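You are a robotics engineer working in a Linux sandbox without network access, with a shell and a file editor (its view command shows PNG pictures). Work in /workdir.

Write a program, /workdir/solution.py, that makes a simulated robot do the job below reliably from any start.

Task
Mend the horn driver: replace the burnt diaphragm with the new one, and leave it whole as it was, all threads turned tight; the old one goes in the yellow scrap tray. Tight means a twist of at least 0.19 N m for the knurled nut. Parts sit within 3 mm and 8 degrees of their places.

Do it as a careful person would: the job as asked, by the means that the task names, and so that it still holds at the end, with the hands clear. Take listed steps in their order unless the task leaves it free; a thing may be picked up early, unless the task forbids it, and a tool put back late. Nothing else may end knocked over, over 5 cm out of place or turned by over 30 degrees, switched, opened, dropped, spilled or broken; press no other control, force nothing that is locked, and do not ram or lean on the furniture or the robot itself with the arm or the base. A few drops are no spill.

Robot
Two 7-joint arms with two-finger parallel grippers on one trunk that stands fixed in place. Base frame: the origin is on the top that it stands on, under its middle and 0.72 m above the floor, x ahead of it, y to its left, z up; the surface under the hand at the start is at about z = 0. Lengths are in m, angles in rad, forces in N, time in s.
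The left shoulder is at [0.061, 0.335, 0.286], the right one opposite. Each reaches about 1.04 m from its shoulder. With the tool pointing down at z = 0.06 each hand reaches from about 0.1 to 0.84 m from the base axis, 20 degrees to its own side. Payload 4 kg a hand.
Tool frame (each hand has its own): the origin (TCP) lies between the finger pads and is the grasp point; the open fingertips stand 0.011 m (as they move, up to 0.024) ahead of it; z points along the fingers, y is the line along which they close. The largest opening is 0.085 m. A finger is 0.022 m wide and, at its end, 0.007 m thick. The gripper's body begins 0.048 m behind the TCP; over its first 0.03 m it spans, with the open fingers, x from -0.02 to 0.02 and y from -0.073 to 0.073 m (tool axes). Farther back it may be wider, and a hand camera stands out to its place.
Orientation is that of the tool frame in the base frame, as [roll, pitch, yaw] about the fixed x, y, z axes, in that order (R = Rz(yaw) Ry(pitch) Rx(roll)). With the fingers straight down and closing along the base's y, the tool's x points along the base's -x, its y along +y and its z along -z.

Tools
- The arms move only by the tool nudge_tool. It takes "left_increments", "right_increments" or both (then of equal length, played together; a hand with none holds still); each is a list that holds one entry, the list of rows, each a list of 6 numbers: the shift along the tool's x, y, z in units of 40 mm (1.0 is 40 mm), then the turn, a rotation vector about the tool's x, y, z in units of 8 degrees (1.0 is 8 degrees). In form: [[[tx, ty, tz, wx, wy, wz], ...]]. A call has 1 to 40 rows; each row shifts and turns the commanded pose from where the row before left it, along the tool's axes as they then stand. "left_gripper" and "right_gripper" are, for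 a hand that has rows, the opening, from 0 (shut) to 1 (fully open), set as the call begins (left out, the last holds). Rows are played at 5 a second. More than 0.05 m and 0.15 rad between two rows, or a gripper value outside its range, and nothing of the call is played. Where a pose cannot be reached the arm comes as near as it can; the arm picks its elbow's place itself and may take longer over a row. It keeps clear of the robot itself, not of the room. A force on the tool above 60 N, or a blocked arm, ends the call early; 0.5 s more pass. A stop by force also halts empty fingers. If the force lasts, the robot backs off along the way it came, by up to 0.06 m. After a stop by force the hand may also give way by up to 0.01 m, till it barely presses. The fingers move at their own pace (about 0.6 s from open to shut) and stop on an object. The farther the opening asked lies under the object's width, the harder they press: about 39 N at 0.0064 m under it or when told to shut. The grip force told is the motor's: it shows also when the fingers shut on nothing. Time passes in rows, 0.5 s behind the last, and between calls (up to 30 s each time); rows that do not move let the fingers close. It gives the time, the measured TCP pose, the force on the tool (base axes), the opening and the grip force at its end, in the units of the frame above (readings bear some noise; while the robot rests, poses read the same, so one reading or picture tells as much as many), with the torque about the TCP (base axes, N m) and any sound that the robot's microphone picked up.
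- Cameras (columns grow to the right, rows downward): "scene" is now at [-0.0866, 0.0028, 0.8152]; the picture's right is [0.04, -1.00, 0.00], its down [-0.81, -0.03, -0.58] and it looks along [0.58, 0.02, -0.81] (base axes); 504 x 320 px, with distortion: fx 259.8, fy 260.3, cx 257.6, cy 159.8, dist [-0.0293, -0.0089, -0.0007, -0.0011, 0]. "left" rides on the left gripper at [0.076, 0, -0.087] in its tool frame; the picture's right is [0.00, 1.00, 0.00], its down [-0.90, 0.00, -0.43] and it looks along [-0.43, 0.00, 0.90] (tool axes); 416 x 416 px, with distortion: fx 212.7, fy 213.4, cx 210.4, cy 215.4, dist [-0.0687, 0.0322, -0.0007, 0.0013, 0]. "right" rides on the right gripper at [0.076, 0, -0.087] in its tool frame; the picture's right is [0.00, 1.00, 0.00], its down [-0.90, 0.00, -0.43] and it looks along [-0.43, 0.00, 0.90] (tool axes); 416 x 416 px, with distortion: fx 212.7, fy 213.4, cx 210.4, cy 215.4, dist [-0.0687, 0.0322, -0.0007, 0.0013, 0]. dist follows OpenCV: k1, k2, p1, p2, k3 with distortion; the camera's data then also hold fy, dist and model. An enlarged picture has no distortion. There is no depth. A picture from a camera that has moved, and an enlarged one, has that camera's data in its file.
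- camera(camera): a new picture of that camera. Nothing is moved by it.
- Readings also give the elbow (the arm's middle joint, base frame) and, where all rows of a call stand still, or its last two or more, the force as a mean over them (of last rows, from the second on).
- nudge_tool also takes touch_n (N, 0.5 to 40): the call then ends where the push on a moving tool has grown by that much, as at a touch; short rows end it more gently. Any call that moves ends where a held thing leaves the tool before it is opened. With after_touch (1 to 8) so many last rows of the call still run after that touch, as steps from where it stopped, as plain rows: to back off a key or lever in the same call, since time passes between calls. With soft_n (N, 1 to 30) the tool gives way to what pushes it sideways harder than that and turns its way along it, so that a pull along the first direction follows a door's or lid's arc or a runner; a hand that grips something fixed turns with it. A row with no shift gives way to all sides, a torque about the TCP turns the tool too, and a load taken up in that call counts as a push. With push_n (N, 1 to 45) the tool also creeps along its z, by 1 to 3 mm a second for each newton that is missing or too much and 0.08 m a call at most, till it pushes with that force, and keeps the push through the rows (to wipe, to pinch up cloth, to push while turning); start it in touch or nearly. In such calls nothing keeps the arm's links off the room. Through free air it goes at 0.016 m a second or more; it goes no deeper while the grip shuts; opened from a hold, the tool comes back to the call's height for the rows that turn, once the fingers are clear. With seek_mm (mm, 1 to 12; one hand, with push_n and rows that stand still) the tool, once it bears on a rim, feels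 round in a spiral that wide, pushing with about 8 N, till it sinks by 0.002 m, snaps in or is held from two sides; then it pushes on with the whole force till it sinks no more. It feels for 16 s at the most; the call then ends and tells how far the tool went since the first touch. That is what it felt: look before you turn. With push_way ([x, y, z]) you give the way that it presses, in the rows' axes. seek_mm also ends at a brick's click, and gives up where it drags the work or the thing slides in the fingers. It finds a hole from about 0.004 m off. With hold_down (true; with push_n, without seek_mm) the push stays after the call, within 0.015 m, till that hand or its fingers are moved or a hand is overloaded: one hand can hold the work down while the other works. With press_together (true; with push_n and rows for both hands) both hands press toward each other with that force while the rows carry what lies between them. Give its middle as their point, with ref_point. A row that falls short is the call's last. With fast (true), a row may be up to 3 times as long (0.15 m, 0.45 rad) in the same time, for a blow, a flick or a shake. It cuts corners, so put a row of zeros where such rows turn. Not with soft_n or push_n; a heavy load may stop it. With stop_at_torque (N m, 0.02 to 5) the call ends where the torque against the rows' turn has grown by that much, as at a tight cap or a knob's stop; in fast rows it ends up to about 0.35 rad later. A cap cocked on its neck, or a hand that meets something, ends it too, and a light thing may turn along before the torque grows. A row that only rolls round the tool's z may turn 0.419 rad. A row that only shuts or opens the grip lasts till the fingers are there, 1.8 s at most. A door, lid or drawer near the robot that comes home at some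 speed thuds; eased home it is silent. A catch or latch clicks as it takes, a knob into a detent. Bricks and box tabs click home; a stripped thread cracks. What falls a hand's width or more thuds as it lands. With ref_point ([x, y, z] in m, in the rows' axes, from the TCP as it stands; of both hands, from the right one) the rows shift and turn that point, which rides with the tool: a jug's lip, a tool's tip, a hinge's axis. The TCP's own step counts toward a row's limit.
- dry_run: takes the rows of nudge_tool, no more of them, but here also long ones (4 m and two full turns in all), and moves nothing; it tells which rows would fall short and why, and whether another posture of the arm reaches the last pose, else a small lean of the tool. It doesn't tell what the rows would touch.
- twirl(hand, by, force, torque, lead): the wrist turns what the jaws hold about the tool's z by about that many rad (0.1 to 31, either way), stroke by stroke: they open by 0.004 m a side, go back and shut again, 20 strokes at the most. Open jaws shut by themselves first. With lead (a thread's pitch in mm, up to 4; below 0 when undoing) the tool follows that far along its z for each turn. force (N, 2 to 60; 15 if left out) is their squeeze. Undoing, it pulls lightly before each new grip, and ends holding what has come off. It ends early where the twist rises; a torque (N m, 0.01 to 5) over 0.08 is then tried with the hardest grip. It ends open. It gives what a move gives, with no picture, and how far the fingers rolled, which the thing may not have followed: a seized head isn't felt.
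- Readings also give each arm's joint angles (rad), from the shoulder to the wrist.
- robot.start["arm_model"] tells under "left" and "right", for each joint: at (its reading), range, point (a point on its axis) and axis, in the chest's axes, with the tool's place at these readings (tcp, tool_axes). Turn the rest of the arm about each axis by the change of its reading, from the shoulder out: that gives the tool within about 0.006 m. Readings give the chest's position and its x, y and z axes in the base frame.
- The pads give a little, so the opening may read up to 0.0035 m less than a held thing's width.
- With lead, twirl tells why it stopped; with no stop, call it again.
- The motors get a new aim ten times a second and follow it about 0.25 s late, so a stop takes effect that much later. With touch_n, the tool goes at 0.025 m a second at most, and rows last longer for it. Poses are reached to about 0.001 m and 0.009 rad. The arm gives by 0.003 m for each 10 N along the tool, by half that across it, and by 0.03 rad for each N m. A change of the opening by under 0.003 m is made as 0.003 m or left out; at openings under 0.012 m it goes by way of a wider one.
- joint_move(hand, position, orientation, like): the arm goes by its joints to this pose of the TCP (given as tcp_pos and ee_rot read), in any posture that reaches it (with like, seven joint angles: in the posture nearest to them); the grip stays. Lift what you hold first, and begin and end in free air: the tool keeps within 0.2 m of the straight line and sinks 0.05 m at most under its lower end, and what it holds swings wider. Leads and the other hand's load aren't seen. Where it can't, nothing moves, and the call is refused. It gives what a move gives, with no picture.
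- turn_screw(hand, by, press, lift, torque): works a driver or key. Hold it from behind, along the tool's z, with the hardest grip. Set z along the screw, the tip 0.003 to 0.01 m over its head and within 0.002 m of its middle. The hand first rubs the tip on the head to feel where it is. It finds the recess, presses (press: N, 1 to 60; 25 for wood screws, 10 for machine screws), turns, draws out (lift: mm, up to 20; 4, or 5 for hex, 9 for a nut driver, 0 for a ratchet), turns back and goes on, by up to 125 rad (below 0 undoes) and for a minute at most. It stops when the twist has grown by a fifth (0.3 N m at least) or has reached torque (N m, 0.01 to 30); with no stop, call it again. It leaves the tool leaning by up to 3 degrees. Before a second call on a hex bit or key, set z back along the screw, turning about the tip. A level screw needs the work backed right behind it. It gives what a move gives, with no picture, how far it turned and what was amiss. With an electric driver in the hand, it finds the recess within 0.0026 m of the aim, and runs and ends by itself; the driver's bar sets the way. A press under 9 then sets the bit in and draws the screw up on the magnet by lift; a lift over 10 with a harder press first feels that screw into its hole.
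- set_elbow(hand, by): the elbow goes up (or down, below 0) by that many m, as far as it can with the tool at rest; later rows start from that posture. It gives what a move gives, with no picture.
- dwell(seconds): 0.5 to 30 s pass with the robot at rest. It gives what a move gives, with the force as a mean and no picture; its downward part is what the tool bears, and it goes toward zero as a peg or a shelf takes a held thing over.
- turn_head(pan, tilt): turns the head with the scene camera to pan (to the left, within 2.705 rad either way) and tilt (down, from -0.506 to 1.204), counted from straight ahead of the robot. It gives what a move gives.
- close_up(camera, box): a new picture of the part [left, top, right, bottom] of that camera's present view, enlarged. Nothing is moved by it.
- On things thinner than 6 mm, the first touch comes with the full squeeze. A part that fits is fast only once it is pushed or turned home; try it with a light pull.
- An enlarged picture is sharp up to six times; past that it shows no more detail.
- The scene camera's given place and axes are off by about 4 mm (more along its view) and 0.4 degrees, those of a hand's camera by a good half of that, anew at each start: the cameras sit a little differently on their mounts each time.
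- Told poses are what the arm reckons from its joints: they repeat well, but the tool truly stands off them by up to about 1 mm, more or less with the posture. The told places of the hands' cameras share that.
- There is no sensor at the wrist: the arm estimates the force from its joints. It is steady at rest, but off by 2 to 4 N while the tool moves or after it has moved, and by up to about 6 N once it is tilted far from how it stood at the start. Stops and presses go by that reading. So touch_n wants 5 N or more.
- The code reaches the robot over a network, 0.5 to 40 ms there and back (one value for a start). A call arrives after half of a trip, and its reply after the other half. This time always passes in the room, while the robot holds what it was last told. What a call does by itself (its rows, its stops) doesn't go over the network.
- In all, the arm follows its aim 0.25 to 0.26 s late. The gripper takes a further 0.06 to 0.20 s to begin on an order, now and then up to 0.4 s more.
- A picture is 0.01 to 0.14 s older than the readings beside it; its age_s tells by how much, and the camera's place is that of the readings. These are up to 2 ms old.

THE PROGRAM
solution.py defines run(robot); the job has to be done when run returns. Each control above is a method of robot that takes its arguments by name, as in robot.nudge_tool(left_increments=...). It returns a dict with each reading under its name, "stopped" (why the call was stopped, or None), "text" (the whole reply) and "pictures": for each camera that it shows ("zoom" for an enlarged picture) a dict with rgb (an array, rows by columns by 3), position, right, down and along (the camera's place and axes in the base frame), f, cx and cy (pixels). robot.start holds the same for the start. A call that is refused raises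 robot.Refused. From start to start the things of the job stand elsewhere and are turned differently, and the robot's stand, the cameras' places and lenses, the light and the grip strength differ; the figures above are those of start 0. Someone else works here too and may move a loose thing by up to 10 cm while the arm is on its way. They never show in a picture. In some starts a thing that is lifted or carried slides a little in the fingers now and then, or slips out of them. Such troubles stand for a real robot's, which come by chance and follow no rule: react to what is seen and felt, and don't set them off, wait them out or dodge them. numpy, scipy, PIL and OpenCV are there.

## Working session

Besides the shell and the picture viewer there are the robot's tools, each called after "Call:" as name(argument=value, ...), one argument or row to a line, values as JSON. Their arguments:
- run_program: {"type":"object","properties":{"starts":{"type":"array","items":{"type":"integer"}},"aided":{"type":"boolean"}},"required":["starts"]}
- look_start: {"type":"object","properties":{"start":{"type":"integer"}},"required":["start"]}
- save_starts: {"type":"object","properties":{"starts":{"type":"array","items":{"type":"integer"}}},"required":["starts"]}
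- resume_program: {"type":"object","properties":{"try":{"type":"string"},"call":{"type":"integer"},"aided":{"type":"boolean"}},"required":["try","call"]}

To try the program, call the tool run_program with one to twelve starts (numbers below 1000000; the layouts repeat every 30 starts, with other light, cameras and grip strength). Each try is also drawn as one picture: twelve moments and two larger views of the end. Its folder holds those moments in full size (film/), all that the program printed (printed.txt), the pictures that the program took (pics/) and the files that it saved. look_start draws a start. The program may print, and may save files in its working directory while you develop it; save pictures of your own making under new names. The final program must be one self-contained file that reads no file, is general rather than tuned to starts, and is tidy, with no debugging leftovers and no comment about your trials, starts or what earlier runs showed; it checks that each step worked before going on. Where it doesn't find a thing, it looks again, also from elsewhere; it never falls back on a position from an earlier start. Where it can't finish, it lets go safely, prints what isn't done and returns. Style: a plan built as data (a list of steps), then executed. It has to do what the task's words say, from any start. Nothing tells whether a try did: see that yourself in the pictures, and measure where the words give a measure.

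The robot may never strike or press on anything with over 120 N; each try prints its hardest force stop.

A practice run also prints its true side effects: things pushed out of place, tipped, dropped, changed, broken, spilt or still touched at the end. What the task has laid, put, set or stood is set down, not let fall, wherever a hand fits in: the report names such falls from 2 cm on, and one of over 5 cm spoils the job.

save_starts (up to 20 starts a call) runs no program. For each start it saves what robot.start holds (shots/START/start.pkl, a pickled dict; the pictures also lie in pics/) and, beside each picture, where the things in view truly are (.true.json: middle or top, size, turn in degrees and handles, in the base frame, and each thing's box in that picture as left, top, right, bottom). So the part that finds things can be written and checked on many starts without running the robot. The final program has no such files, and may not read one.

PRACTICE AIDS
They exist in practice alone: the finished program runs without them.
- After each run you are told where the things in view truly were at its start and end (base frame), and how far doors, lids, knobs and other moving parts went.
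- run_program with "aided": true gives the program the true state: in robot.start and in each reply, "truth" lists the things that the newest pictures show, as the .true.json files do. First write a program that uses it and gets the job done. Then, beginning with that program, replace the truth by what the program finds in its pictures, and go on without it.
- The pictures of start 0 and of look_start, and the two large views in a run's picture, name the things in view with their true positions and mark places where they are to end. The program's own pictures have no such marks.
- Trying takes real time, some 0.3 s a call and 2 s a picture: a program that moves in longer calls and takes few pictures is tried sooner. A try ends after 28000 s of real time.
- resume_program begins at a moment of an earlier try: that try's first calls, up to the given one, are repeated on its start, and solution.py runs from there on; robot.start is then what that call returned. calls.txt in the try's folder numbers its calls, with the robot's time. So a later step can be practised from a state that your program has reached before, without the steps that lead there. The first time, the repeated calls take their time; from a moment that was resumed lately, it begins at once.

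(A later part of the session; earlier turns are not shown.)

```bash
cd /workdir/dev; sed -n 1,480p p2.py
```

```text
# ---------------------------------------------------------------- the job

SHAPES = {"near nut": NUT, "far nut": NUT, "cover": COVER, "spacer": SPACER,
          "burnt diaphragm": BURNT, "new diaphragm": NEW, "scrap tray": TRAY}

# Where each part belongs, in the driver's frame.
SEATS = {"near nut": (-STUD_OFFSET, 0, 0), "far nut": (STUD_OFFSET, 0, 0),
         "cover": (0, 0, -14 * MM), "spacer": (0, 0, -22 * MM),
         "burnt diaphragm": (0, 0, -30 * MM), "new diaphragm": (0, 0, -30 * MM)}

# The opening at which the fingertips hold a plate loosely by what is in its middle.
CAGES = {"cover": 52 * MM, "spacer": 8 * MM, "burnt diaphragm": 34 * MM, "new diaphragm": 34 * MM}


class Job:
    """What is known about the work, and the steps of the plan."""

    def __init__(self, robot):
        self.robot = robot
        self.hand = self.eye = None
        self.driver = None      # frame between the tops of the tightened nuts
        self.mat = None         # its outline in that frame
        self.shapes = {**SHAPES}  # how each part looks as it now lies
        self.places = {}        # where each part was last seen
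        self.blocked = []       # outlines and poses of spots where something was in the way
        self.held = None        # name of the part in the fingers
        self.hold = None        # its pose in the tool's frame

    def seat(self, name):
        return self.driver @ Pose(SEATS[name])

    def level(self, height):
        return self.driver.at[2] + height

    # ------------------------------------------------------------ getting about

    def travel(self, target, gap=None, rest=0):
        """Go to a pose over the top of the work: up, across, down."""
        aim, height = self.hand.aim, self.level(CARRY)
        way = [end.at_height(height) for end in (aim, target) if end.at[2] < height - MM]
        if aim.apart(target) < 6 * MM and np.linalg.norm(aim.change_to(target)[3:]) < 0.15:
            way = []
        if not self.hand.move(*way, target, gap=gap, rate=0.14 if self.held else 0.26, rest=rest):
            if self.held:
                self.check_grip()
            raise Trouble("the hand did not get where it was sent")

    def floor_under(self, pose):
        """A level frame under a pose, on the board or on the table beside it."""
        beside = outside(self.mat, self.driver, pose.at) > BOARD_MARGIN
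        return pose.levelled().at_height(self.level(MAT - BOARD_THICKNESS * beside))

    def room(self, name, points):
        """How far each set of points keeps from everything but the named part and what it lies on."""
        things = [(self.shapes[other].rim, place) for other, place in self.places.items() if other != name]
        things += [(MAGNET, self.driver.raised(MAGNET_TOP)), (STUD_ROW, self.driver)]
        if self.is_on_driver("cover") and name != "cover":
            things.append((BOSS, self.driver.raised(5 * MM)))
        rooms = [np.maximum(outside(rim, place, points), points[..., 2] - place.at[2])
                 for rim, place in things + self.blocked]
        beside_board = outside(self.mat, self.driver, points) - BOARD_MARGIN
        rooms.append(np.where(points[..., 2] < self.level(MAT - 7 * MM), beside_board, np.inf))
        return np.min(rooms, axis=(0, -1))

    def hand_outline(self, name):
        """Points on the outside of the hand, opened for a part, and of its camera."""
        camera = self.eye.offset.at + [(x * MM, y * MM, 15 * MM) for x, y in ((0, 0), (20, -20), (20, 20))]
        return np.vstack([gripper_outline(self.shapes[name].width), camera])

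    def handiest(self, name, tools):
        """Of several tool poses at a part, one with room, an easy wrist and the camera over the mat."""
        outline = self.hand_outline(name)

        def cost(tool):
            wrist = abs(self.hand.wrist_at(tool))
            overhang = outside(self.mat, self.driver, (tool @ self.eye.offset).at)
            squeeze = 10 * MM - self.room(name, tool(outline))
            return 0.1 * wrist + np.maximum([wrist - 2.65, overhang, squeeze], 0) @ [6, 25, 300]
        return min(tools, key=cost)

    def overview(self, shift=(0, 0, 0), other_side=False):
        """A picture of the whole board from high above."""
        above = self.driver @ Pose(shift) @ pointing_down(OVERVIEW)
        sides = sorted((above.spun(np.pi / 2), above.spun(-np.pi / 2)),
                       key=lambda pose: abs(self.hand.wrist_at(pose)))
        self.travel(sides[other_side], gap=None if self.held else FULL_GAP, rest=1)
        return self.eye.whole()

    # ------------------------------------------------------------ finding things

    def see(self, name, guess, radius, swing=np.pi / 2, by_colour=False):
        """Measure a part near a guess, from where the hand is. Of a loose nut, note how it lies."""
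        view = self.eye.close_up(guess, self.shapes[name].radius + radius)
        if SHAPES[name] is NUT and not self.held:
            pose, self.shapes[name] = measure_loose_nut(view, guess.levelled(), radius, self.floor_under(guess))
            return pose
        return measure(view, self.shapes[name], guess, radius, swing, FREE, by_colour)

    def spot_in(self, view, name):
        """Pick a part out of an overview and confirm it in a close-up."""
        shape = SHAPES[name]
        if shape is TRAY:
            return measure_tray(view, self.driver.raised(MAT + TRAY.thickness))
        others = [place.at for other, place in self.places.items() if other != name]
        for floor, radius in ((MAT, 0.3), (MAT - BOARD_THICKNESS, 0.3), (MAT / 2, 0.1), (MAT / 6, 0.08)):
            for guess in candidates(view, shape, self.driver.raised(floor + shape.thickness), radius, count=6):
                pose = self.see(name, guess, 15 * MM, swing=0.35, by_colour=True)
                if (pose and self.level(MAT - 20 * MM) < pose.at[2] < self.level(30 * MM) and pose.tilt < 0.8
                        and all(np.linalg.norm(pose.at - other) > 6 * MM for other in others)):
                    return pose
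        return None

    def search(self, name):
        """Look for a part on and around the board, from one place after another."""
        for shift, other_side in (((0, 0, 0), False), ((0.08, 0, 0), True), ((-0.08, 0, 0), True)):
            pose = self.spot_in(self.overview(shift, other_side), name)
            if pose:
                self.places[name] = pose
                return pose
        raise Trouble(f"the {name} is nowhere to be seen")

    def locate(self, name):
        """Measure a loose part from close by; search for it if it isn't where it was."""
        for _ in range(3):
            guess = self.places[name]
            grasp = self.grasp_for(name, guess.levelled())
            self.travel((grasp @ Pose((-25 * MM, 0, 0))).raised(70 * MM), gap=FULL_GAP, rest=1)
            pose = self.see(name, guess, 18 * MM)
            if pose:
                self.places[name] = pose
                return pose
            self.search(name)
        raise Trouble(f"the {name} can't be made out from close by")

    def find_driver(self):
        """The driver's rough pose, by the head's camera."""
        height = BOARD_THICKNESS - MAT
        for pan in (0.0, 0.7, -0.7):
            self.robot.turn_head(pan=pan, tilt=0.95)
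            self.robot.dwell(seconds=0.5)
            head = Eye(self.robot, "scene")
            for distance in (0.3, 0.6):
                patch = Pose((0, 0, height)).spun(pan) @ Pose((distance, 0, 0))
                for guess in candidates(head.close_up(patch, 0.25), DRIVER, patch, 0.2, count=6):
                    pose = measure(head.close_up(guess, 0.08), DRIVER, guess, 15 * MM, 0.35, LEVEL)
                    if pose:
                        return pose.at_height(height)
        raise Trouble("the horn driver is nowhere to be seen")

    def look_at_stack(self, name):
        """From the pose for fitting a plate: measure the studs anew, and the plate on them."""
        self.travel(self.driver @ pointing_down(INSPECT), gap=FULL_GAP, rest=2)
        view = self.eye.close_up(self.driver.raised(-14 * MM), 62 * MM)
        self.driver = measure_studs(view, self.driver) or self.driver
        pose = measure(view, SHAPES[name], self.seat(name), 8 * MM, swing=0.0)
        return pose if pose and self.is_on_studs(name, pose) else None

    def height_of(self, name, pose):
        """How high a part stands over its seat."""
        return pose.at[2] - self.seat(name).at[2]

    def is_on_studs(self, name, pose):
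        underside = pose.at[2] - self.shapes[name].thickness
        return (pose.apart(self.seat(name)) < 3 * MM and self.height_of(name, pose) > -4 * MM
                and underside < self.level(STUD_TIP - 2 * MM))

    def is_seated(self, name, pose):
        return bool(pose and pose.tilt < 0.06 and abs(self.height_of(name, pose)) < 2.5 * MM)

    def check_seat(self, name):
        if not self.is_seated(name, self.look_at_stack(name)):
            raise Trouble(f"the {name} isn't down on its seat")

    def is_on_driver(self, name):
        return self.places[name].apart(self.driver) < MAGNET_RADIUS

    def lies_flat(self, name):
        """Whether a part is seen to lie flat beside the driver."""
        pose = self.locate(name)
        return pose.tilt < 0.1 and pose.at[2] - self.shapes[name].thickness < self.level(MAT + 6 * MM)

    def lies_in_tray(self, name):
        pose, tray = self.locate(name), self.search("scrap tray")
        return pose.tilt < 0.1 and outside(TRAY.rim, tray, pose.at) < -20 * MM

    # ------------------------------------------------------------ taking and putting

    def grasp_for(self, name, pose):
        """The tool's pose for taking a part across its width."""
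        shape = self.shapes[name]
        lean = np.cross(UP, pose.axes[:, 2])
        angle = 0.0 if pose.tilt < 0.05 else max(min(pose.tilt, 0.23), pose.tilt - 0.12)
        frame = pose.nudged(np.r_[0, 0, 0, lean / (np.linalg.norm(lean) + 1e-9) * (angle - pose.tilt)])
        on_plate = self.is_on_studs(name, pose) and name in ("cover", "spacer")
        depth = NUT_GRIP if shape.is_round else shape.thickness - 1.5 * MM * on_plate
        down = pointing_down(fingertips(shape.width) - depth)
        grasp = self.handiest(name, [frame @ down.spun(spin) for spin in shape.spins])
        floor = pose(shape.band(0) - UP * shape.thickness)[:, 2].min()
        return grasp @ Pose((0, 0, min(0.0, grasp(gripper_outline(shape.width))[:, 2].min() - floor)))

    def close_on(self, name, pose):
        """Shut the fingers on a part that is at a pose."""
        self.hand.grip(self.shapes[name].width - SQUEEZE)
        self.held, self.hold = name, self.hand.pose.inverse() @ pose
        self.hold.at[1] = 0.0
        self.check_grip()

    def has_grip(self):
        """Whether the part is still held. A stop halts the fingers, so they are shut again after one."""
        width = self.shapes[self.held].width
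        if self.hand.stopped:
            self.hand.grip(width - SQUEEZE)
        return abs(self.hand.gap - width) < 3.5 * MM

    def check_grip(self):
        if not self.has_grip():
            raise Trouble(f"the {self.held} is not in the fingers")

    def look_in_hand(self):
        """Measure how the held part sits in the fingers."""
        self.check_grip()
        if self.shapes[self.held] is ROLLED_NUT:
            return
        for radius in (6 * MM, 25 * MM):
            pose = self.see(self.held, self.hand.pose @ self.hold, radius, swing=0.3)
            if pose:
                self.hold = self.hand.pose.inverse() @ pose
                return
        raise Trouble(f"the {self.held} can't be made out in the fingers")

    def take(self, name, pose):
        """Grip a part that was just measured, and lift it clear."""
        shape = self.shapes[name]
        grasp = self.grasp_for(name, pose)
        self.travel(grasp @ Pose((0, 0, -32 * MM)), gap=shape.width + 10 * MM)
        if self.hand.feel(grasp) > 2 * MM:
            raise Trouble(f"the fingers met something on the way to the {name}")
        self.close_on(name, pose)
        clear = max(15 * MM, self.level(8 * MM) + shape.thickness - pose.at[2])
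        on_studs = pose.apart(self.driver) < MAGNET_RADIUS
        self.hand.move(self.hand.aim.raised(clear), pace=(5 if on_studs else 15) * MM, rest=1)
        self.look_in_hand()

    def pick_up(self, name):
        """Take a loose part from where it lies, once the fingers have room beside it."""
        pose = self.locate(name)
        if name in CAGES and pose.tilt < 0.1 and not self.is_on_driver(name):
            if self.room(name, self.grasp_for(name, pose)(self.hand_outline(name))) < MM:
                self.push_clear(name, pose)
                pose = self.locate(name)
        self.take(name, pose)

    def take_squarely(self, name):
        """Pick a loose part up; set it down and take it again if it is the wrong way up or hangs badly."""
        for _ in range(4):
            self.pick_up(name)
            if self.shapes[name] is not SHAPES[name]:
                self.set_upright(name)
            elif self.holds_squarely():
                return
            else:
                self.set_down(self.free_spot(name))
        raise Trouble(f"the {name} won't sit squarely in the fingers")

    def holds_squarely(self):
        shape = self.shapes[self.held]
        depth = fingertips(shape.width) - self.hold.at[2]
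        return self.hold.tilt < 0.16 and abs(self.hold.at[0]) < 7 * MM and depth > 3 * MM

    def carrying(self, pose):
        """The tool's pose that brings the held part to a pose."""
        if self.shapes[self.held].is_round:
            return pose.spun(-self.hold.yaw) @ self.hold.inverse()
        return pose.spun(np.pi * (self.hold.axes[0, 0] < 0)) @ self.hold.inverse()

    def let_go(self):
        self.places[self.held] = self.hand.pose @ self.hold
        self.hand.grip(self.shapes[self.held].width + RELEASE)
        self.held = None
        self.hand.move(self.hand.aim.raised(30 * MM), pace=15 * MM)

    def set_down(self, spot):
        """Carry the held part over a spot, lower it till it bears, and let go."""
        name, shape = self.held, self.shapes[self.held]
        tool = self.handiest(name, [self.carrying(spot).spun_about(spot, spin) for spin in shape.spins])
        spot = tool @ self.hold
        self.travel(tool.raised(30 * MM), rest=1)
        self.look_in_hand()
        early = self.hand.feel((spot @ self.hold.inverse()).raised(-6 * MM), pace=3 * MM) - 6 * MM
        self.check_grip()
        if early > 5 * MM:
            self.blocked.append((shape.rim, spot.raised(early)))
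            raise Trouble(f"something lies where the {name} was to go")
        self.let_go()

    def free_spot(self, name, tools=None):
        """A pose on the mat, within easy reach, with room for a part and for the hand at it.

        The tools are the hand's poses, counted from the mat under the part.
        """
        shape = self.shapes[name]
        tools = tools or [pointing_down(fingertips(shape.width))]
        body = np.vstack([shape.band(0)[::6], shape.band(0)[::6] * [1, 0, 1]]) + UP * shape.thickness
        points = np.vstack([body] + [tool(self.hand_outline(name)) for tool in tools])
        wrists = np.array([tool(WRIST) for tool in tools])
        low, high = self.mat.min(0), self.mat.max(0)
        grid = self.driver([(x, y, MAT) for x in np.arange(low[0], high[0], 10 * MM)
                            for y in np.arange(low[1], high[1], 10 * MM)])
        options = []
        for angle in np.arange(8) * np.pi / 4:
            axes = self.driver.spun(angle).axes
            room = self.room(name, grid[:, None] + points @ axes.T)
            margin = -outside(self.mat, self.driver, grid[:, None] + body @ axes.T).max(1)
            reach = grid[:, None] + wrists @ axes.T
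            strain = np.maximum(self.hand.strain(reach), outside(self.mat, self.driver, reach)).max(1)
            merit = (np.minimum(np.minimum(room, 0.5 * margin + 0.1 * shape.radius + 6 * MM), 16 * MM)
                     - 0.15 * strain + 0.01 * np.linalg.norm(grid - self.driver.at, axis=1))
            merit[room < 2 * MM] = -np.inf
            options.append((merit.max(), Pose(grid[merit.argmax()], axes).raised(shape.thickness)))
        merit, spot = max(options, key=lambda option: option[0])
        if merit < 0:
            raise Trouble(f"there is no room on the mat for the {name}")
        return spot

    def set_upright(self, name):
        """Set the held nut down and topple it, a quarter turn at a time, till it stands on its collar."""
        tools = [leaning_on_nut(-TIP_LEAN), leaning_on_nut(TIP_LEAN)]
        spot = self.free_spot(name, tools)
        self.set_down(spot)
        way = 1 if self.places[name].axes[:, 0] @ spot.axes[:, 0] > 0 else -1
        for count in range(1 if self.shapes[name] is ROLLED_NUT else 2):
            floor = self.floor_under(spot) @ Pose((way * count * 4 * MM, 0, 0))
            before, after = (floor @ tool for tool in tools[::way])
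            self.travel(before.raised(32 * MM), gap=NUT.width + 2 * RELEASE)
            if self.hand.feel(before) > 3 * MM:
                raise Trouble(f"the fingers met something on the way to the {name}")
            self.hand.grip(NUT.width - SQUEEZE)
            if not self.hand.move(before.raised(14 * MM), after.raised(14 * MM), pace=10 * MM, rest=1):
                raise Trouble(f"the {name} didn't come along")
            self.hand.feel(after, pace=3 * MM)
            self.hand.grip(NUT.width + RELEASE)
            self.hand.move(after.raised(32 * MM), pace=15 * MM)

    def push_clear(self, name, pose):
        """Slide a hemmed-in plate by its middle to where the fingers fit beside it."""
        gap, rim = CAGES[name], pose(self.shapes[name].band(0) - UP * 6 * MM)
        fingers = self.grasp_for(name, pose)(self.hand_outline(name))
        tools = [pose.levelled().spun(angle) @ pointing_down(fingertips(gap)) for angle in np.arange(8) * np.pi / 4]

        def merit(push):
            tool, shift = push
            on_the_way = np.vstack([rim, tool(gripper_outline(gap - 2 * RELEASE))])
            room = self.room(name, on_the_way + np.linspace(0, shift, 5)[:, None]).min() + 8 * MM
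            return (min(room, self.room(name, fingers + shift), 6 * MM)
                    - 0.02 * np.linalg.norm(shift) - 0.3 * MM * abs(self.hand.wrist_at(tool)))

        tool, shift = max(((tool, tool.axes[:, 1] * side * distance * MM) for tool, side, distance
                           in product(tools, (-1, 1), (12, 20, 40, 60))), key=merit)
        self.travel(tool.raised(25 * MM), gap=gap)
        self.hand.feel(tool.raised(-6 * MM), force=5.0, pace=2 * MM)
        start = self.hand.aim.raised(1.5 * MM)
        end = Pose(start.at + shift, start.axes)
        self.hand.move(start, end, end.raised(25 * MM), pace=4 * MM, touch_n=12.0)
        self.places[name] = Pose(pose.at + shift, pose.axes)

    def slip_onto_studs(self, name):
        """Bring the held part's holes over the studs and slide it down. Gives its height over its seat."""
        shape, seat = self.shapes[name], self.seat(name)
        entry = seat.at_height(self.level(STUD_TIP) + shape.thickness)
        self.travel(self.carrying(entry.raised(8 * MM)), rest=2)
        for x, y in ((0, 0), (0, 0), (1, 0), (-1, 0), (0, 1), (0, -1)):
            self.look_in_hand()
            shift = Pose((x * MM, y * MM, 0))
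            self.hand.settle_at(self.carrying((entry @ shift).raised(2 * MM)))
            self.check_grip()
            height = self.hand.feel(self.carrying((seat @ shift).raised(-MM)), force=6.0, pace=2 * MM) - MM
            self.check_grip()
            if seat.at[2] + height < entry.at[2] - 4 * MM:
                return height
            self.hand.move(self.hand.aim.raised(7 * MM), rest=2)
        raise Trouble(f"the {name} does not go onto the studs")

    # ------------------------------------------------------------ turning nuts

    def on_nut(self, name, height, spin):
        """The tool's pose for gripping a nut that stands so high over its seat."""
        return (self.seat(name) @ pointing_down(fingertips(NUT.width) - NUT_GRIP + height)).spun(spin)

    def reach_for_nut(self, name, height):
        self.travel(self.on_nut(name, height + 25 * MM, 0.0), gap=NUT.width + RELEASE)
        if self.hand.feel(self.on_nut(name, height, 0.0)) > 2 * MM:
            raise Trouble(f"the fingers met something on the way to the {name}")

    def swing_back(self, name, height, way):
        if not self.hand.move(self.on_nut(name, height, -way * HALF_STROKE), gap=NUT.width + RELEASE,
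                              rate=0.42, trust=0.2):
            raise Trouble(f"the open hand was stopped at the {name}")

    def stroke(self, name, height, way, press=0.0):
        """Swing back with open fingers, grip, and turn a nut: way 1 undoes it, -1 does it up."""
        self.swing_back(name, height, way)
        height += way * STROKE_RISE
        if not self.hand.move(self.on_nut(name, height - press, way * HALF_STROKE), gap=NUT.width - SQUEEZE,
                              rate=0.42, trust=0.0):
            raise Trouble(f"the hand was stopped while turning the {name}")
        return height

    def nut_binds(self, name):
        """Do a seated nut up by one slow stroke. Tells whether it resisted with the full twist."""
        self.swing_back(name, 0.0, -1)
        self.hand.grip(NUT.width - SQUEEZE)
        self.hand.move(self.on_nut(name, 0.0, -HALF_STROKE), rate=0.1, trust=0.0, stop_at_torque=FULL_TWIST)
        return "torque" in self.hand.stopped

    def leave_nut(self, name):
        self.hand.move(self.on_nut(name, 0.0, 0.0), self.on_nut(name, 25 * MM, 0.0), gap=NUT.width + RELEASE,
                       pace=15 * MM, rate=0.3)

    def nut_lifts(self):
        """Pull lightly at the gripped nut. If it doesn't come along, go back down."""
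        before = self.hand.pose.at[2]
        self.hand.move(self.hand.aim.raised(4 * MM), trust=0.0)
        if self.hand.pose.at[2] - before > 2.3 * MM:
            return True
        self.hand.move(self.hand.aim.raised(-4 * MM), trust=0.0)
        return False

    def unscrew(self, name, height):
        """Undo a nut and lift it off its stud."""
        self.reach_for_nut(name, height)
        for _ in range(70):
            height = self.stroke(name, min(height, THREAD_LENGTH), 1)
            if height > THREAD_LENGTH and self.nut_lifts():
                self.close_on(name, self.seat(name).raised(height + 4 * MM))
                self.hand.move(self.hand.aim.raised(12 * MM), pace=4 * MM, rest=1)
                self.look_in_hand()
                return
        raise Trouble(f"the {name} doesn't come off")

    def take_off(self, name):
        """Get a part into the fingers, from the studs or from wherever it has fallen."""
        pose = self.look_at_stack(name) if self.is_on_driver(name) else None
        if pose is None:
            self.pick_up(name)
        elif SHAPES[name] is NUT:
            self.unscrew(name, max(0.0, self.height_of(name, pose) - MM))
        elif self.is_seated(name, pose):
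            self.take(name, pose.levelled().at_height(self.seat(name).at[2]))
        else:
            self.take(name, pose)

    def recover(self):
        """After a trouble, get the hand empty and clear of the work."""
        hand = self.hand
        if self.held and not self.has_grip():
            lost = (hand.pose @ self.hold).levelled()
            if lost.apart(self.driver) < MAGNET_RADIUS:
                self.places[self.held] = lost.at_height(self.seat(self.held).at[2])
            else:
                self.places[self.held] = lost.at_height(self.level(MAT) + self.shapes[self.held].thickness)
            self.held = None
        if self.held and self.is_on_studs(self.held, hand.pose @ self.hold):
            self.let_go()
        elif self.held:
            self.set_down(self.free_spot(self.held))
        elif hand:
            hand.move(hand.aim.raised(30 * MM), gap=hand.gap + RELEASE, pace=15 * MM)

    # ------------------------------------------------------------ steps

    def survey(self):
        """Find the driver, choose the hand, and find the mat, the tray and the new diaphragm."""
        self.driver = self.find_driver()
        if not self.hand:
            hands = [Hand(self.robot, side) for side in ("right", "left")]
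            self.hand, idle = sorted(hands, key=lambda hand: hand.strain(self.driver.at))
            aside = Pose((0.32, idle.sign * 0.48, 0.42), idle.aim.axes)
            idle.move(idle.aim.at_height(0.42), aside.spun(idle.bearing(aside) - idle.bearing(idle.aim)))
```

```bash
cd /workdir/dev; sed -n 480,640p p2.py; cat harness.py build.py x5.py; cat ../lg.sh; ls ../runs | tail -20
```

```text
            idle.move(idle.aim.at_height(0.42), aside.spun(idle.bearing(aside) - idle.bearing(idle.aim)))
            self.eye = Eye(self.robot, self.hand.side, self.hand)
        if abs(self.hand.wrist_at(self.driver)) > np.pi / 2:
            self.driver = self.driver.spun(np.pi)
        view = self.overview()
        pose = measure(self.eye.close_up(self.driver, 0.09), DRIVER, self.driver, 30 * MM, 0.35, LEVEL)
        if not pose:
            raise Trouble("the hand's camera doesn't find the driver")
        self.driver = pose.at_height(self.driver.at[2])
        self.mat = measure_mat(view, self.driver.raised(MAT))
        self.places = {name: self.seat(name) for name in SEATS if name != "new diaphragm"}
        found = {name: self.spot_in(view, name) for name in ("new diaphragm", "scrap tray")}
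        for name, pose in found.items():
            self.places[name] = pose or self.search(name)

    def calibrate(self):
        """Work out the camera's mount and the driver's pose from views of the nuts and a touch."""
        bores, sightings = at_studs(BORE), []
        for spin, height, along in ((1.4, 0.16, -0.04), (-1.4, 0.05, -0.03), (0.0, 0.1, -0.06), (0.0, INSPECT, 0.0)):
            spin *= -np.sign(self.hand.wrist_at(self.driver))
            self.travel(self.driver.spun(spin) @ pointing_down(height, along), gap=FULL_GAP, rest=2)
            view = self.eye.close_up(self.driver, 64 * MM)
            pose = measure(view, DRIVER, self.driver, 14 * MM, 0.1, LEVEL)
            if not pose:
                raise Trouble("the nuts can't be made out from close by")
            pose = fit(view, bores, pose, FREE, (1, 0.6, 0.35))[0]
            sightings.append(Edges(view, pose, bores, 0.35 * MM))

        tips = fingertips(0.0)
        over_nut = self.driver @ pointing_down(tips, STUD_OFFSET + 3 * MM)
        self.travel(over_nut.raised(20 * MM))
        self.hand.grip(0.0)
        if self.hand.feel(over_nut.raised(-8 * MM), pace=1.5 * MM) < 2 * MM:
            raise Trouble("the nut's top wasn't felt")
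        top = self.hand.pose.at[2] - tips
        self.hand.move(over_nut.raised(20 * MM))
        guess = self.driver.at_height(top)

        def driver(x):
            return guess.nudged(np.r_[x[6:8], 0, 0, 0, x[8]])

        def misses(x):
            for edges in sightings:
                edges.view.remount(x[:6])
            return np.concatenate([edges.misses(driver(x)) / edges.scale / MM for edges in sightings])

        x = np.zeros(9)
        for width in (20.0, 0.5):
            x = solve(misses, x, [3 * MM] * 3 + [0.006] * 3 + [0.02, 0.02, 0.2], width)
        if np.median(np.abs(misses(x))) > 0.3 or np.abs(x[:3]).max() > 10 * MM:
            raise Trouble("the views of the nuts don't agree")
        self.eye.mount, self.driver = x[:6], driver(x)

    def lay_aside(self, name):
        """Take a part off the studs and lay it on the mat."""
        if self.is_on_driver(name) or not self.lies_flat(name):
            spot = self.free_spot(name)
            self.take_off(name)
            self.set_down(spot)
            if not self.lies_flat(name):
                raise Trouble(f"the {name} doesn't lie flat")

    def scrap(self, name):
        """Take a plate off the studs and lay it in the tray."""
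        if self.is_on_driver(name) or not self.lies_in_tray(name):
            tray = self.search("scrap tray")
            self.take_off(name)
            self.set_down(tray.raised(self.shapes[name].thickness - TRAY_DEPTH))
            if not self.lies_in_tray(name):
                raise Trouble(f"the {name} doesn't lie in the tray")

    def put_on(self, name):
        """Put a plate onto the studs."""
        if not (self.is_on_driver(name) and self.is_seated(name, self.look_at_stack(name))):
            self.take_squarely(name)
            self.slip_onto_studs(name)
            self.let_go()
            self.check_seat(name)
        self.places[name] = self.seat(name)

    def screw_on(self, name):
        """Set a nut on its stud and run it down to the cover. One that sticks is started afresh."""
        pose = self.look_at_stack(name) if self.is_on_driver(name) else None
        if not self.is_seated(name, pose):
            if pose:
                self.take_off(name)
            else:
                self.take_squarely(name)
            height = self.slip_onto_studs(name)
            self.places[name], self.held = self.seat(name), None
            for count in range(int(height / STROKE_RISE) + 1):
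                height = self.stroke(name, height, -1, press=1.2 * MM * (count < 3))
            self.leave_nut(name)
            self.check_seat(name)
        self.places[name] = self.seat(name)

    def tighten(self, name):
        """Turn a nut till it takes the full twist three times running, then as far as the fingers can."""
        if not self.is_seated(name, self.look_at_stack(name)):
            self.screw_on(name)
        self.reach_for_nut(name, 0.0)
        outcomes = []
        while outcomes[-3:] != [True] * 3:
            if len(outcomes) > 24:
                raise Trouble(f"the {name} doesn't get tight")
            outcomes.append(self.nut_binds(name))
        self.stroke(name, 0.0, -1)
        self.leave_nut(name)
        self.check_seat(name)

    def withdraw(self):
        """Put down what is held and raise the open hand clear of the work."""
        if self.held:
            self.recover()
        if self.hand:
            self.travel(self.hand.aim.at_height(self.level(OVERVIEW)), gap=FULL_GAP)


PLAN = [
    ("survey",),
    ("calibrate",),
    ("lay_aside", "near nut"),
    ("lay_aside", "far nut"),
    ("lay_aside", "cover"),
    ("lay_aside", "spacer"),
    ("scrap", "burnt diaphragm"),
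    ("put_on", "new diaphragm"),
    ("put_on", "spacer"),
    ("put_on", "cover"),
    ("screw_on", "far nut"),
    ("screw_on", "near nut"),
    ("tighten", "far nut"),
    ("tighten", "near nut"),
    ("withdraw",),
]


def carry_out(job, step, parts):
    """Do one step of the plan, again after a trouble. Tells whether it worked."""
    for attempt in range(ATTEMPTS):
        try:
            if attempt:
                job.recover()
            getattr(job, step)(*parts)
            return True
        except (Trouble, job.robot.Refused) as trouble:
            print(f"{' '.join((step, *parts))}: {trouble}")
    return False


def run(robot):
    job = Job(robot)
    for index, (step, *parts) in enumerate(PLAN):
        if not carry_out(job, step, parts):
            carry_out(job, "withdraw", ())
            print("Not done: " + "; ".join(" ".join(entry) for entry in PLAN[index:]))
            return
    print("The driver is mended and the burnt diaphragm is in the scrap tray.")

# ======================================================= development harness (not part of the final program)
import pickle, base64, time, traceback, copy
np.set_printoptions(precision=2,suppress=True,linewidth=220)
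Pose.__repr__=lambda s:'(%.1f %.1f %.1f y%.1f t%.1f,%.1f)'%(*(s.at*1000),np.degrees(s.yaw),*np.degrees(s.axes[:2,2]))
LOG=open('log.txt','w')
class Spy:
    n=0; clock=0; last=None
    def __init__(s,robot): s.r=robot; s.start=robot.start; s.Refused=robot.Refused
    def __getattr__(s,k):
        f=getattr(s.r,k)
        def g(**a):
            Spy.n+=1
            r=f(**a); Spy.clock=r.get('clock',Spy.clock); Spy.last=r
            if 'clock' in r:
                ex=[l for l in r['text'].split('\n') if not l.startswith(('left','right','chest','head','clock','hardest','stops so'))]
                if ex: log('  !',[e[:110] for e in ex])
            return r
        return g
def log(*a): print('#%d %.0fs'%(Spy.n,Spy.clock),*a,file=LOG,flush=True)
_print=print
def print(*a,**k):
    if 'file' not in k: log('PRINT',*a)
    _print(*a,**k)
NAMES={id(v):k for k,v in list(globals().items()) if isinstance(v,Shape)}
TRUE={'NUT':'knurled nut','UPTURNED_NUT':'','COVER':'driver cover','SPACER':'fibre spacer','BURNT':'burnt diaphragm','NEW':'diaphragm','TRAY':'scrap tray','DRIVER':'driver magnet'}
_fit=fit; SH=[]
def fit(*a,**k):
    r=_fit(*a,**k); SH.append(round(float(r[1]),2))
    return r
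_ms=measure_studs
def measure_studs(view,guess):
    SH.clear(); r=_ms(view,guess); log('  studs',r,SH[0],SH[-1]); return r
_mr=measure_rolled_nut
def measure_rolled_nut(*a):
    r=_mr(*a); log('  rolled',r); return r
_measure=measure
def measure(view,shape,guess,*a,**k):
    SH.clear(); t=time.process_time(); r=_measure(view,shape,guess,*a,**k)
    tr=[(t_['centre'][:2],t_['foot_top_z'],t_['yaw'],t_['tilt']) for t_ in (Spy.last or {}).get('truth',[]) if t_['name']==TRUE.get(NAMES[id(shape)])]
    log('  measure',NAMES[id(shape)],guess,'->',r,SH[:10],tr or '','cpu%.1f'%(time.process_time()-t)); return r
_play=Hand.play
def play(s,rows,gap=None,**k):
    r=_play(s,rows,gap,**k); log('    play',len(rows),gap and round(gap*1000,1),k or '',r,s.pose,'gap%.1f'%(s.gap*1000),s.force,s.torque,'F%s'%Spy.last[s.side+'_finger_force'],str(s.stopped)[:70],'q7 %.2f'%s.wrist,np.array(Spy.last[s.side+'_elbow'])); return r
Hand.play=play
def traced(cls,name,after=lambda s:''):
    f=getattr(cls,name)
    def g(s,*a,**k):
        r=f(s,*a,**k); log('  '+name,*[x for x in a if isinstance(x,(str,Pose))],'->',r,after(s)); return r
    setattr(cls,name,g)
traced(Hand,'feel'); traced(Hand,'settle_at',lambda s:s.pose); traced(Job,'look_in_hand',lambda s:s.hold)
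traced(Job,'calibrate',lambda s:(s.eye.mount*1000,s.driver))
traced(Job,'free_spot'); traced(Job,'push_clear'); traced(Job,'set_upright'); traced(Job,'nut_binds'); traced(Job,'slip_onto_studs')
def flat(o):
    if isinstance(o,Pose): return ('P',o.at,o.axes)
    if isinstance(o,dict): return {k:flat(v) for k,v in o.items()}
    if isinstance(o,(list,tuple)): return [flat(v) for v in o]
    return o
def unflat(o):
    if isinstance(o,tuple) and o[0]=='P': return Pose(*o[1:])
    if isinstance(o,list): return [unflat(v) for v in o]
    if isinstance(o,dict): return {k:unflat(v) for k,v in o.items()}
    return o
def save_state(job,i):
    if not job.eye: return
    d={k:v for k,v in job.__dict__.items() if k not in ('robot','hand','eye','shapes')}
    pickle.dump(flat(dict(job=d,side=job.hand.side,aim=job.hand.aim,mount=job.eye.mount,n=Spy.n,step=i)),open('state_%02d.pkl'%i,'wb'))
    log('STATE',i,'call',Spy.n)
def restore(job,robot):
    import zlib
    d=unflat(pickle.loads(zlib.decompress(base64.b64decode(STATE)))); Spy.n=d['n']
    job.__dict__.update(d['job']); job.hand=Hand(robot,d['side']); job.hand.aim=d['aim']
    job.eye=Eye(robot,d['side'],job.hand); job.eye.mount=d['mount']
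    return d['step']
def run(robot):
    robot=Spy(robot); job=Job(robot); first=restore(job,robot) if STATE else 0
    t0=time.time()
    try:
        for i,(step,*args) in list(enumerate(PLAN))[first:LAST]:
            log('STEP',step,args,'real %.0f'%(time.time()-t0))
            if 'carry_out' in globals():
                if not carry_out(job,step,args): print('FAILED',step,args); return
            else: getattr(job,step)(*args)
            save_state(job,i+1)
        if 'extra' in globals(): extra(job,robot)
        print('finished; real %.0f'%(time.time()-t0))
    except Exception:
        print(traceback.format_exc()[-700:]); log(traceback.format_exc())
import sys,base64,zlib,argparse
a=argparse.ArgumentParser();a.add_argument('--state');a.add_argument('--last',type=int,default=99);a.add_argument('--extra');a.add_argument('--final',action='store_true');a=a.parse_args()
D='/workdir/dev/'
s=open(D+'p1.py').read()+open(D+'p2.py').read()
if not a.final:
    s+=open(D+'harness.py').read()
    s+='STATE=%r\nLAST=%d\n'%(base64.b64encode(zlib.compress(open(a.state,'rb').read())) if a.state else None,a.last)
    if a.extra: s+=open(D+a.extra).read()
compile(s,'s','exec')
open('/workdir/solution.py','w').write(s)
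def short(nm): return [(t['centre'],t['yaw'],t['tilt']) for t in Spy.last.get('truth',[]) if t['name']==nm]
def shove(job,name,pose,shift):
    gap=CAGES[name]; a=np.arctan2(shift[1],shift[0])
    tool=min([Pose(pose.at).spun(a+s*np.pi/2)@pointing_down(fingertips(gap)) for s in (-1,1)],key=lambda t:abs(job.hand.wrist_at(t)))
    job.travel(tool.raised(25*MM),gap=gap); job.hand.feel(tool.raised(-6*MM),force=5,pace=2*MM)
    st=job.hand.aim.raised(1.5*MM); job.hand.move(st,Pose(st.at+shift,st.axes),pace=4*MM,touch_n=5); job.hand.move(job.hand.aim.raised(30*MM))
    job.places[name]=Pose(pose.at+shift,pose.axes)
def _put(job,name): job.set_down(job.free_spot(name))
def _fetch(job,name): job.take_squarely(name); _put(job,name)
def _hem(job,name,k):
    job.take_squarely(name); lo=job.mat.min(0); hi=job.mat.max(0)
    s=1 if abs(job.driver.yaw)<.5 else -1
    spot=job.driver@Pose((-.08*s,s*(.16+.026+.018),MAT-.004)); d=(0,-.021*s,0)
    job.set_down(spot); shove(job,name,job.locate(name),job.driver.axes@d)
Job.fetch=_fetch; Job.hem=_hem
def extra(job,robot):
    rng=np.random.default_rng(int(robot.start['right_tcp_pos'][0]*1e4))
    name='new diaphragm'
    log('RESULT hem',carry_out(job,'hem',[name,'edge']))
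    log('RESULT fetch',carry_out(job,'fetch',[name]))
    name='near nut'
    for i in range(6):
        ok=carry_out(job,'take_squarely',[name]); log('RESULT nut',ok,short('knurled nut'))
        if not ok: return
        if i==5: break
        s=1 if abs(job.driver.yaw)<.5 else -1
        p=Pose(job.driver((s*rng.uniform(-.17,-.09),s*rng.uniform(-.05,.11),rng.uniform(-.01,.02))),turn((*rng.uniform(-.5,.5,2),0))@job.hand.aim.axes)
        try: job.travel(p,rest=1)
        except Trouble: pass
        job.hand.grip(45*MM); job.hand.grip(18*MM); job.recover(); job.overview(); log('RESULT dropped',short('knurled nut'))
    _put(job,name)
#!/bin/bash
# usage: lg.sh run from to
awk -v a=$2 -v b=$3 '{n=substr($1,2)+0; if(n>=a&&n<=b)print}' /workdir/runs/$1/log.txt | grep -v '  feel \|settle_at' | sed -e 's/] *\[[^]]*] F[0-9.]* .*q7/] q7/' -e "s/{'fast': True}/F/" -e 's/ cpu.*//' -e 's/  */ /g' -e "s/the commanded pose.*//" -e 's/\[ /[/g' | cut -c1-${4:-200}
017_start24
017_start25
017_start28
017_start3
017_start6
017_start7
017_start8
018_start0
018_start13
018_start17
018_start25
018_start29
018_start9
019_start0
019_start20
019_start25
019_start9
020_start10
020_start22
020_start29
```

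```bash
cd /workdir; for r in 020_start10 020_start22 020_start29; do echo == $r; grep -n 'RESULT\|PRINT' runs/$r/log.txt | cut -c1-220; done
```

```text
== 020_start10
153:#133 210s RESULT hem True
167:#142 230s PRINT fetch new diaphragm: the fingers met something on the way to the new diaphragm
188:#156 256s RESULT fetch True
200:#163 268s RESULT nut True [([0.352, 0.054, 0.104], 42.0, 0), ([0.558, -0.07, 0.083], 0.0, 0)]
206:#169 278s RESULT dropped [([0.401, -0.063, 0.019], -21.0, 180), ([0.558, -0.07, 0.083], 0.0, 0)]
226:#181 296s PRINT take_squarely near nut: the near nut is not in the fingers
239:#190 307s PRINT take_squarely near nut: the near nut can't be made out in the fingers
288:#221 367s PRINT take_squarely near nut: the near nut didn't come along
306:#233 389s PRINT take_squarely near nut: the near nut can't be made out in the fingers
330:#248 421s PRINT  guess, radius, swing, FREE, by_colour)
347:    ok=carry_out(job,'take_squarely',[name]); log('RESULT nut',ok,short('knurled nut'))
== 020_start22
152:#133 207s RESULT hem True
170:#145 231s PRINT fetch new diaphragm: the new diaphragm is not in the fingers
191:#159 255s RESULT fetch True
203:#166 265s RESULT nut True [([0.355, 0.016, 0.103], 78.0, 0), ([0.558, -0.07, 0.083], 0.0, 0)]
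209:#172 274s RESULT dropped [([0.379, -0.019, 0.019], -168.0, 180), ([0.558, -0.07, 0.083], 0.0, 0)]
229:#183 289s PRINT take_squarely near nut: the near nut is not in the fingers
255:#200 314s PRINT take_squarely near nut: the near nut can't be made out in the fingers
282:#217 343s PRINT take_squarely near nut: the near nut can't be made out in the fingers
305:#232 364s PRINT take_squarely near nut: the near nut can't be made out in the fingers
310:#235 368s PRINT take_squarely near nut: the near nut can't be made out in the fingers
311:#235 368s RESULT nut False [([0.355, 0.046, 0.048], -60.0, 178), ([0.558, -0.07, 0.083], 0.0, 0)]
312:#235 368s PRINT finished; real 569
== 020_start29
147:#126 205s RESULT hem True
162:#135 226s PRINT fetch new diaphragm: the fingers met something on the way to the new diaphragm
170:#140 235s PRINT fetch new diaphragm: the fingers met something on the way to the new diaphragm
177:#145 243s PRINT fetch new diaphragm: the fingers met something on the way to the new diaphragm
185:#150 252s PRINT fetch new diaphragm: the fingers met something on the way to the new diaphragm
193:#155 261s PRINT fetch new diaphragm: the fingers met something on the way to the new diaphragm
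194:#155 261s RESULT fetch False
206:#162 272s RESULT nut True [([0.23, 0.028, 0.083], -90.0, 0), ([0.344, 0.148, 0.104], 3.0, 0)]
212:#168 283s RESULT dropped [([0.23, 0.028, 0.083], -90.0, 0), ([0.226, 0.076, 0.019], 47.0, 180)]
230:#180 299s PRINT  guess, radius, swing, FREE, by_colour)
247:    ok=carry_out(job,'take_squarely',[name]); log('RESULT nut',ok,short('knurled nut'))
```

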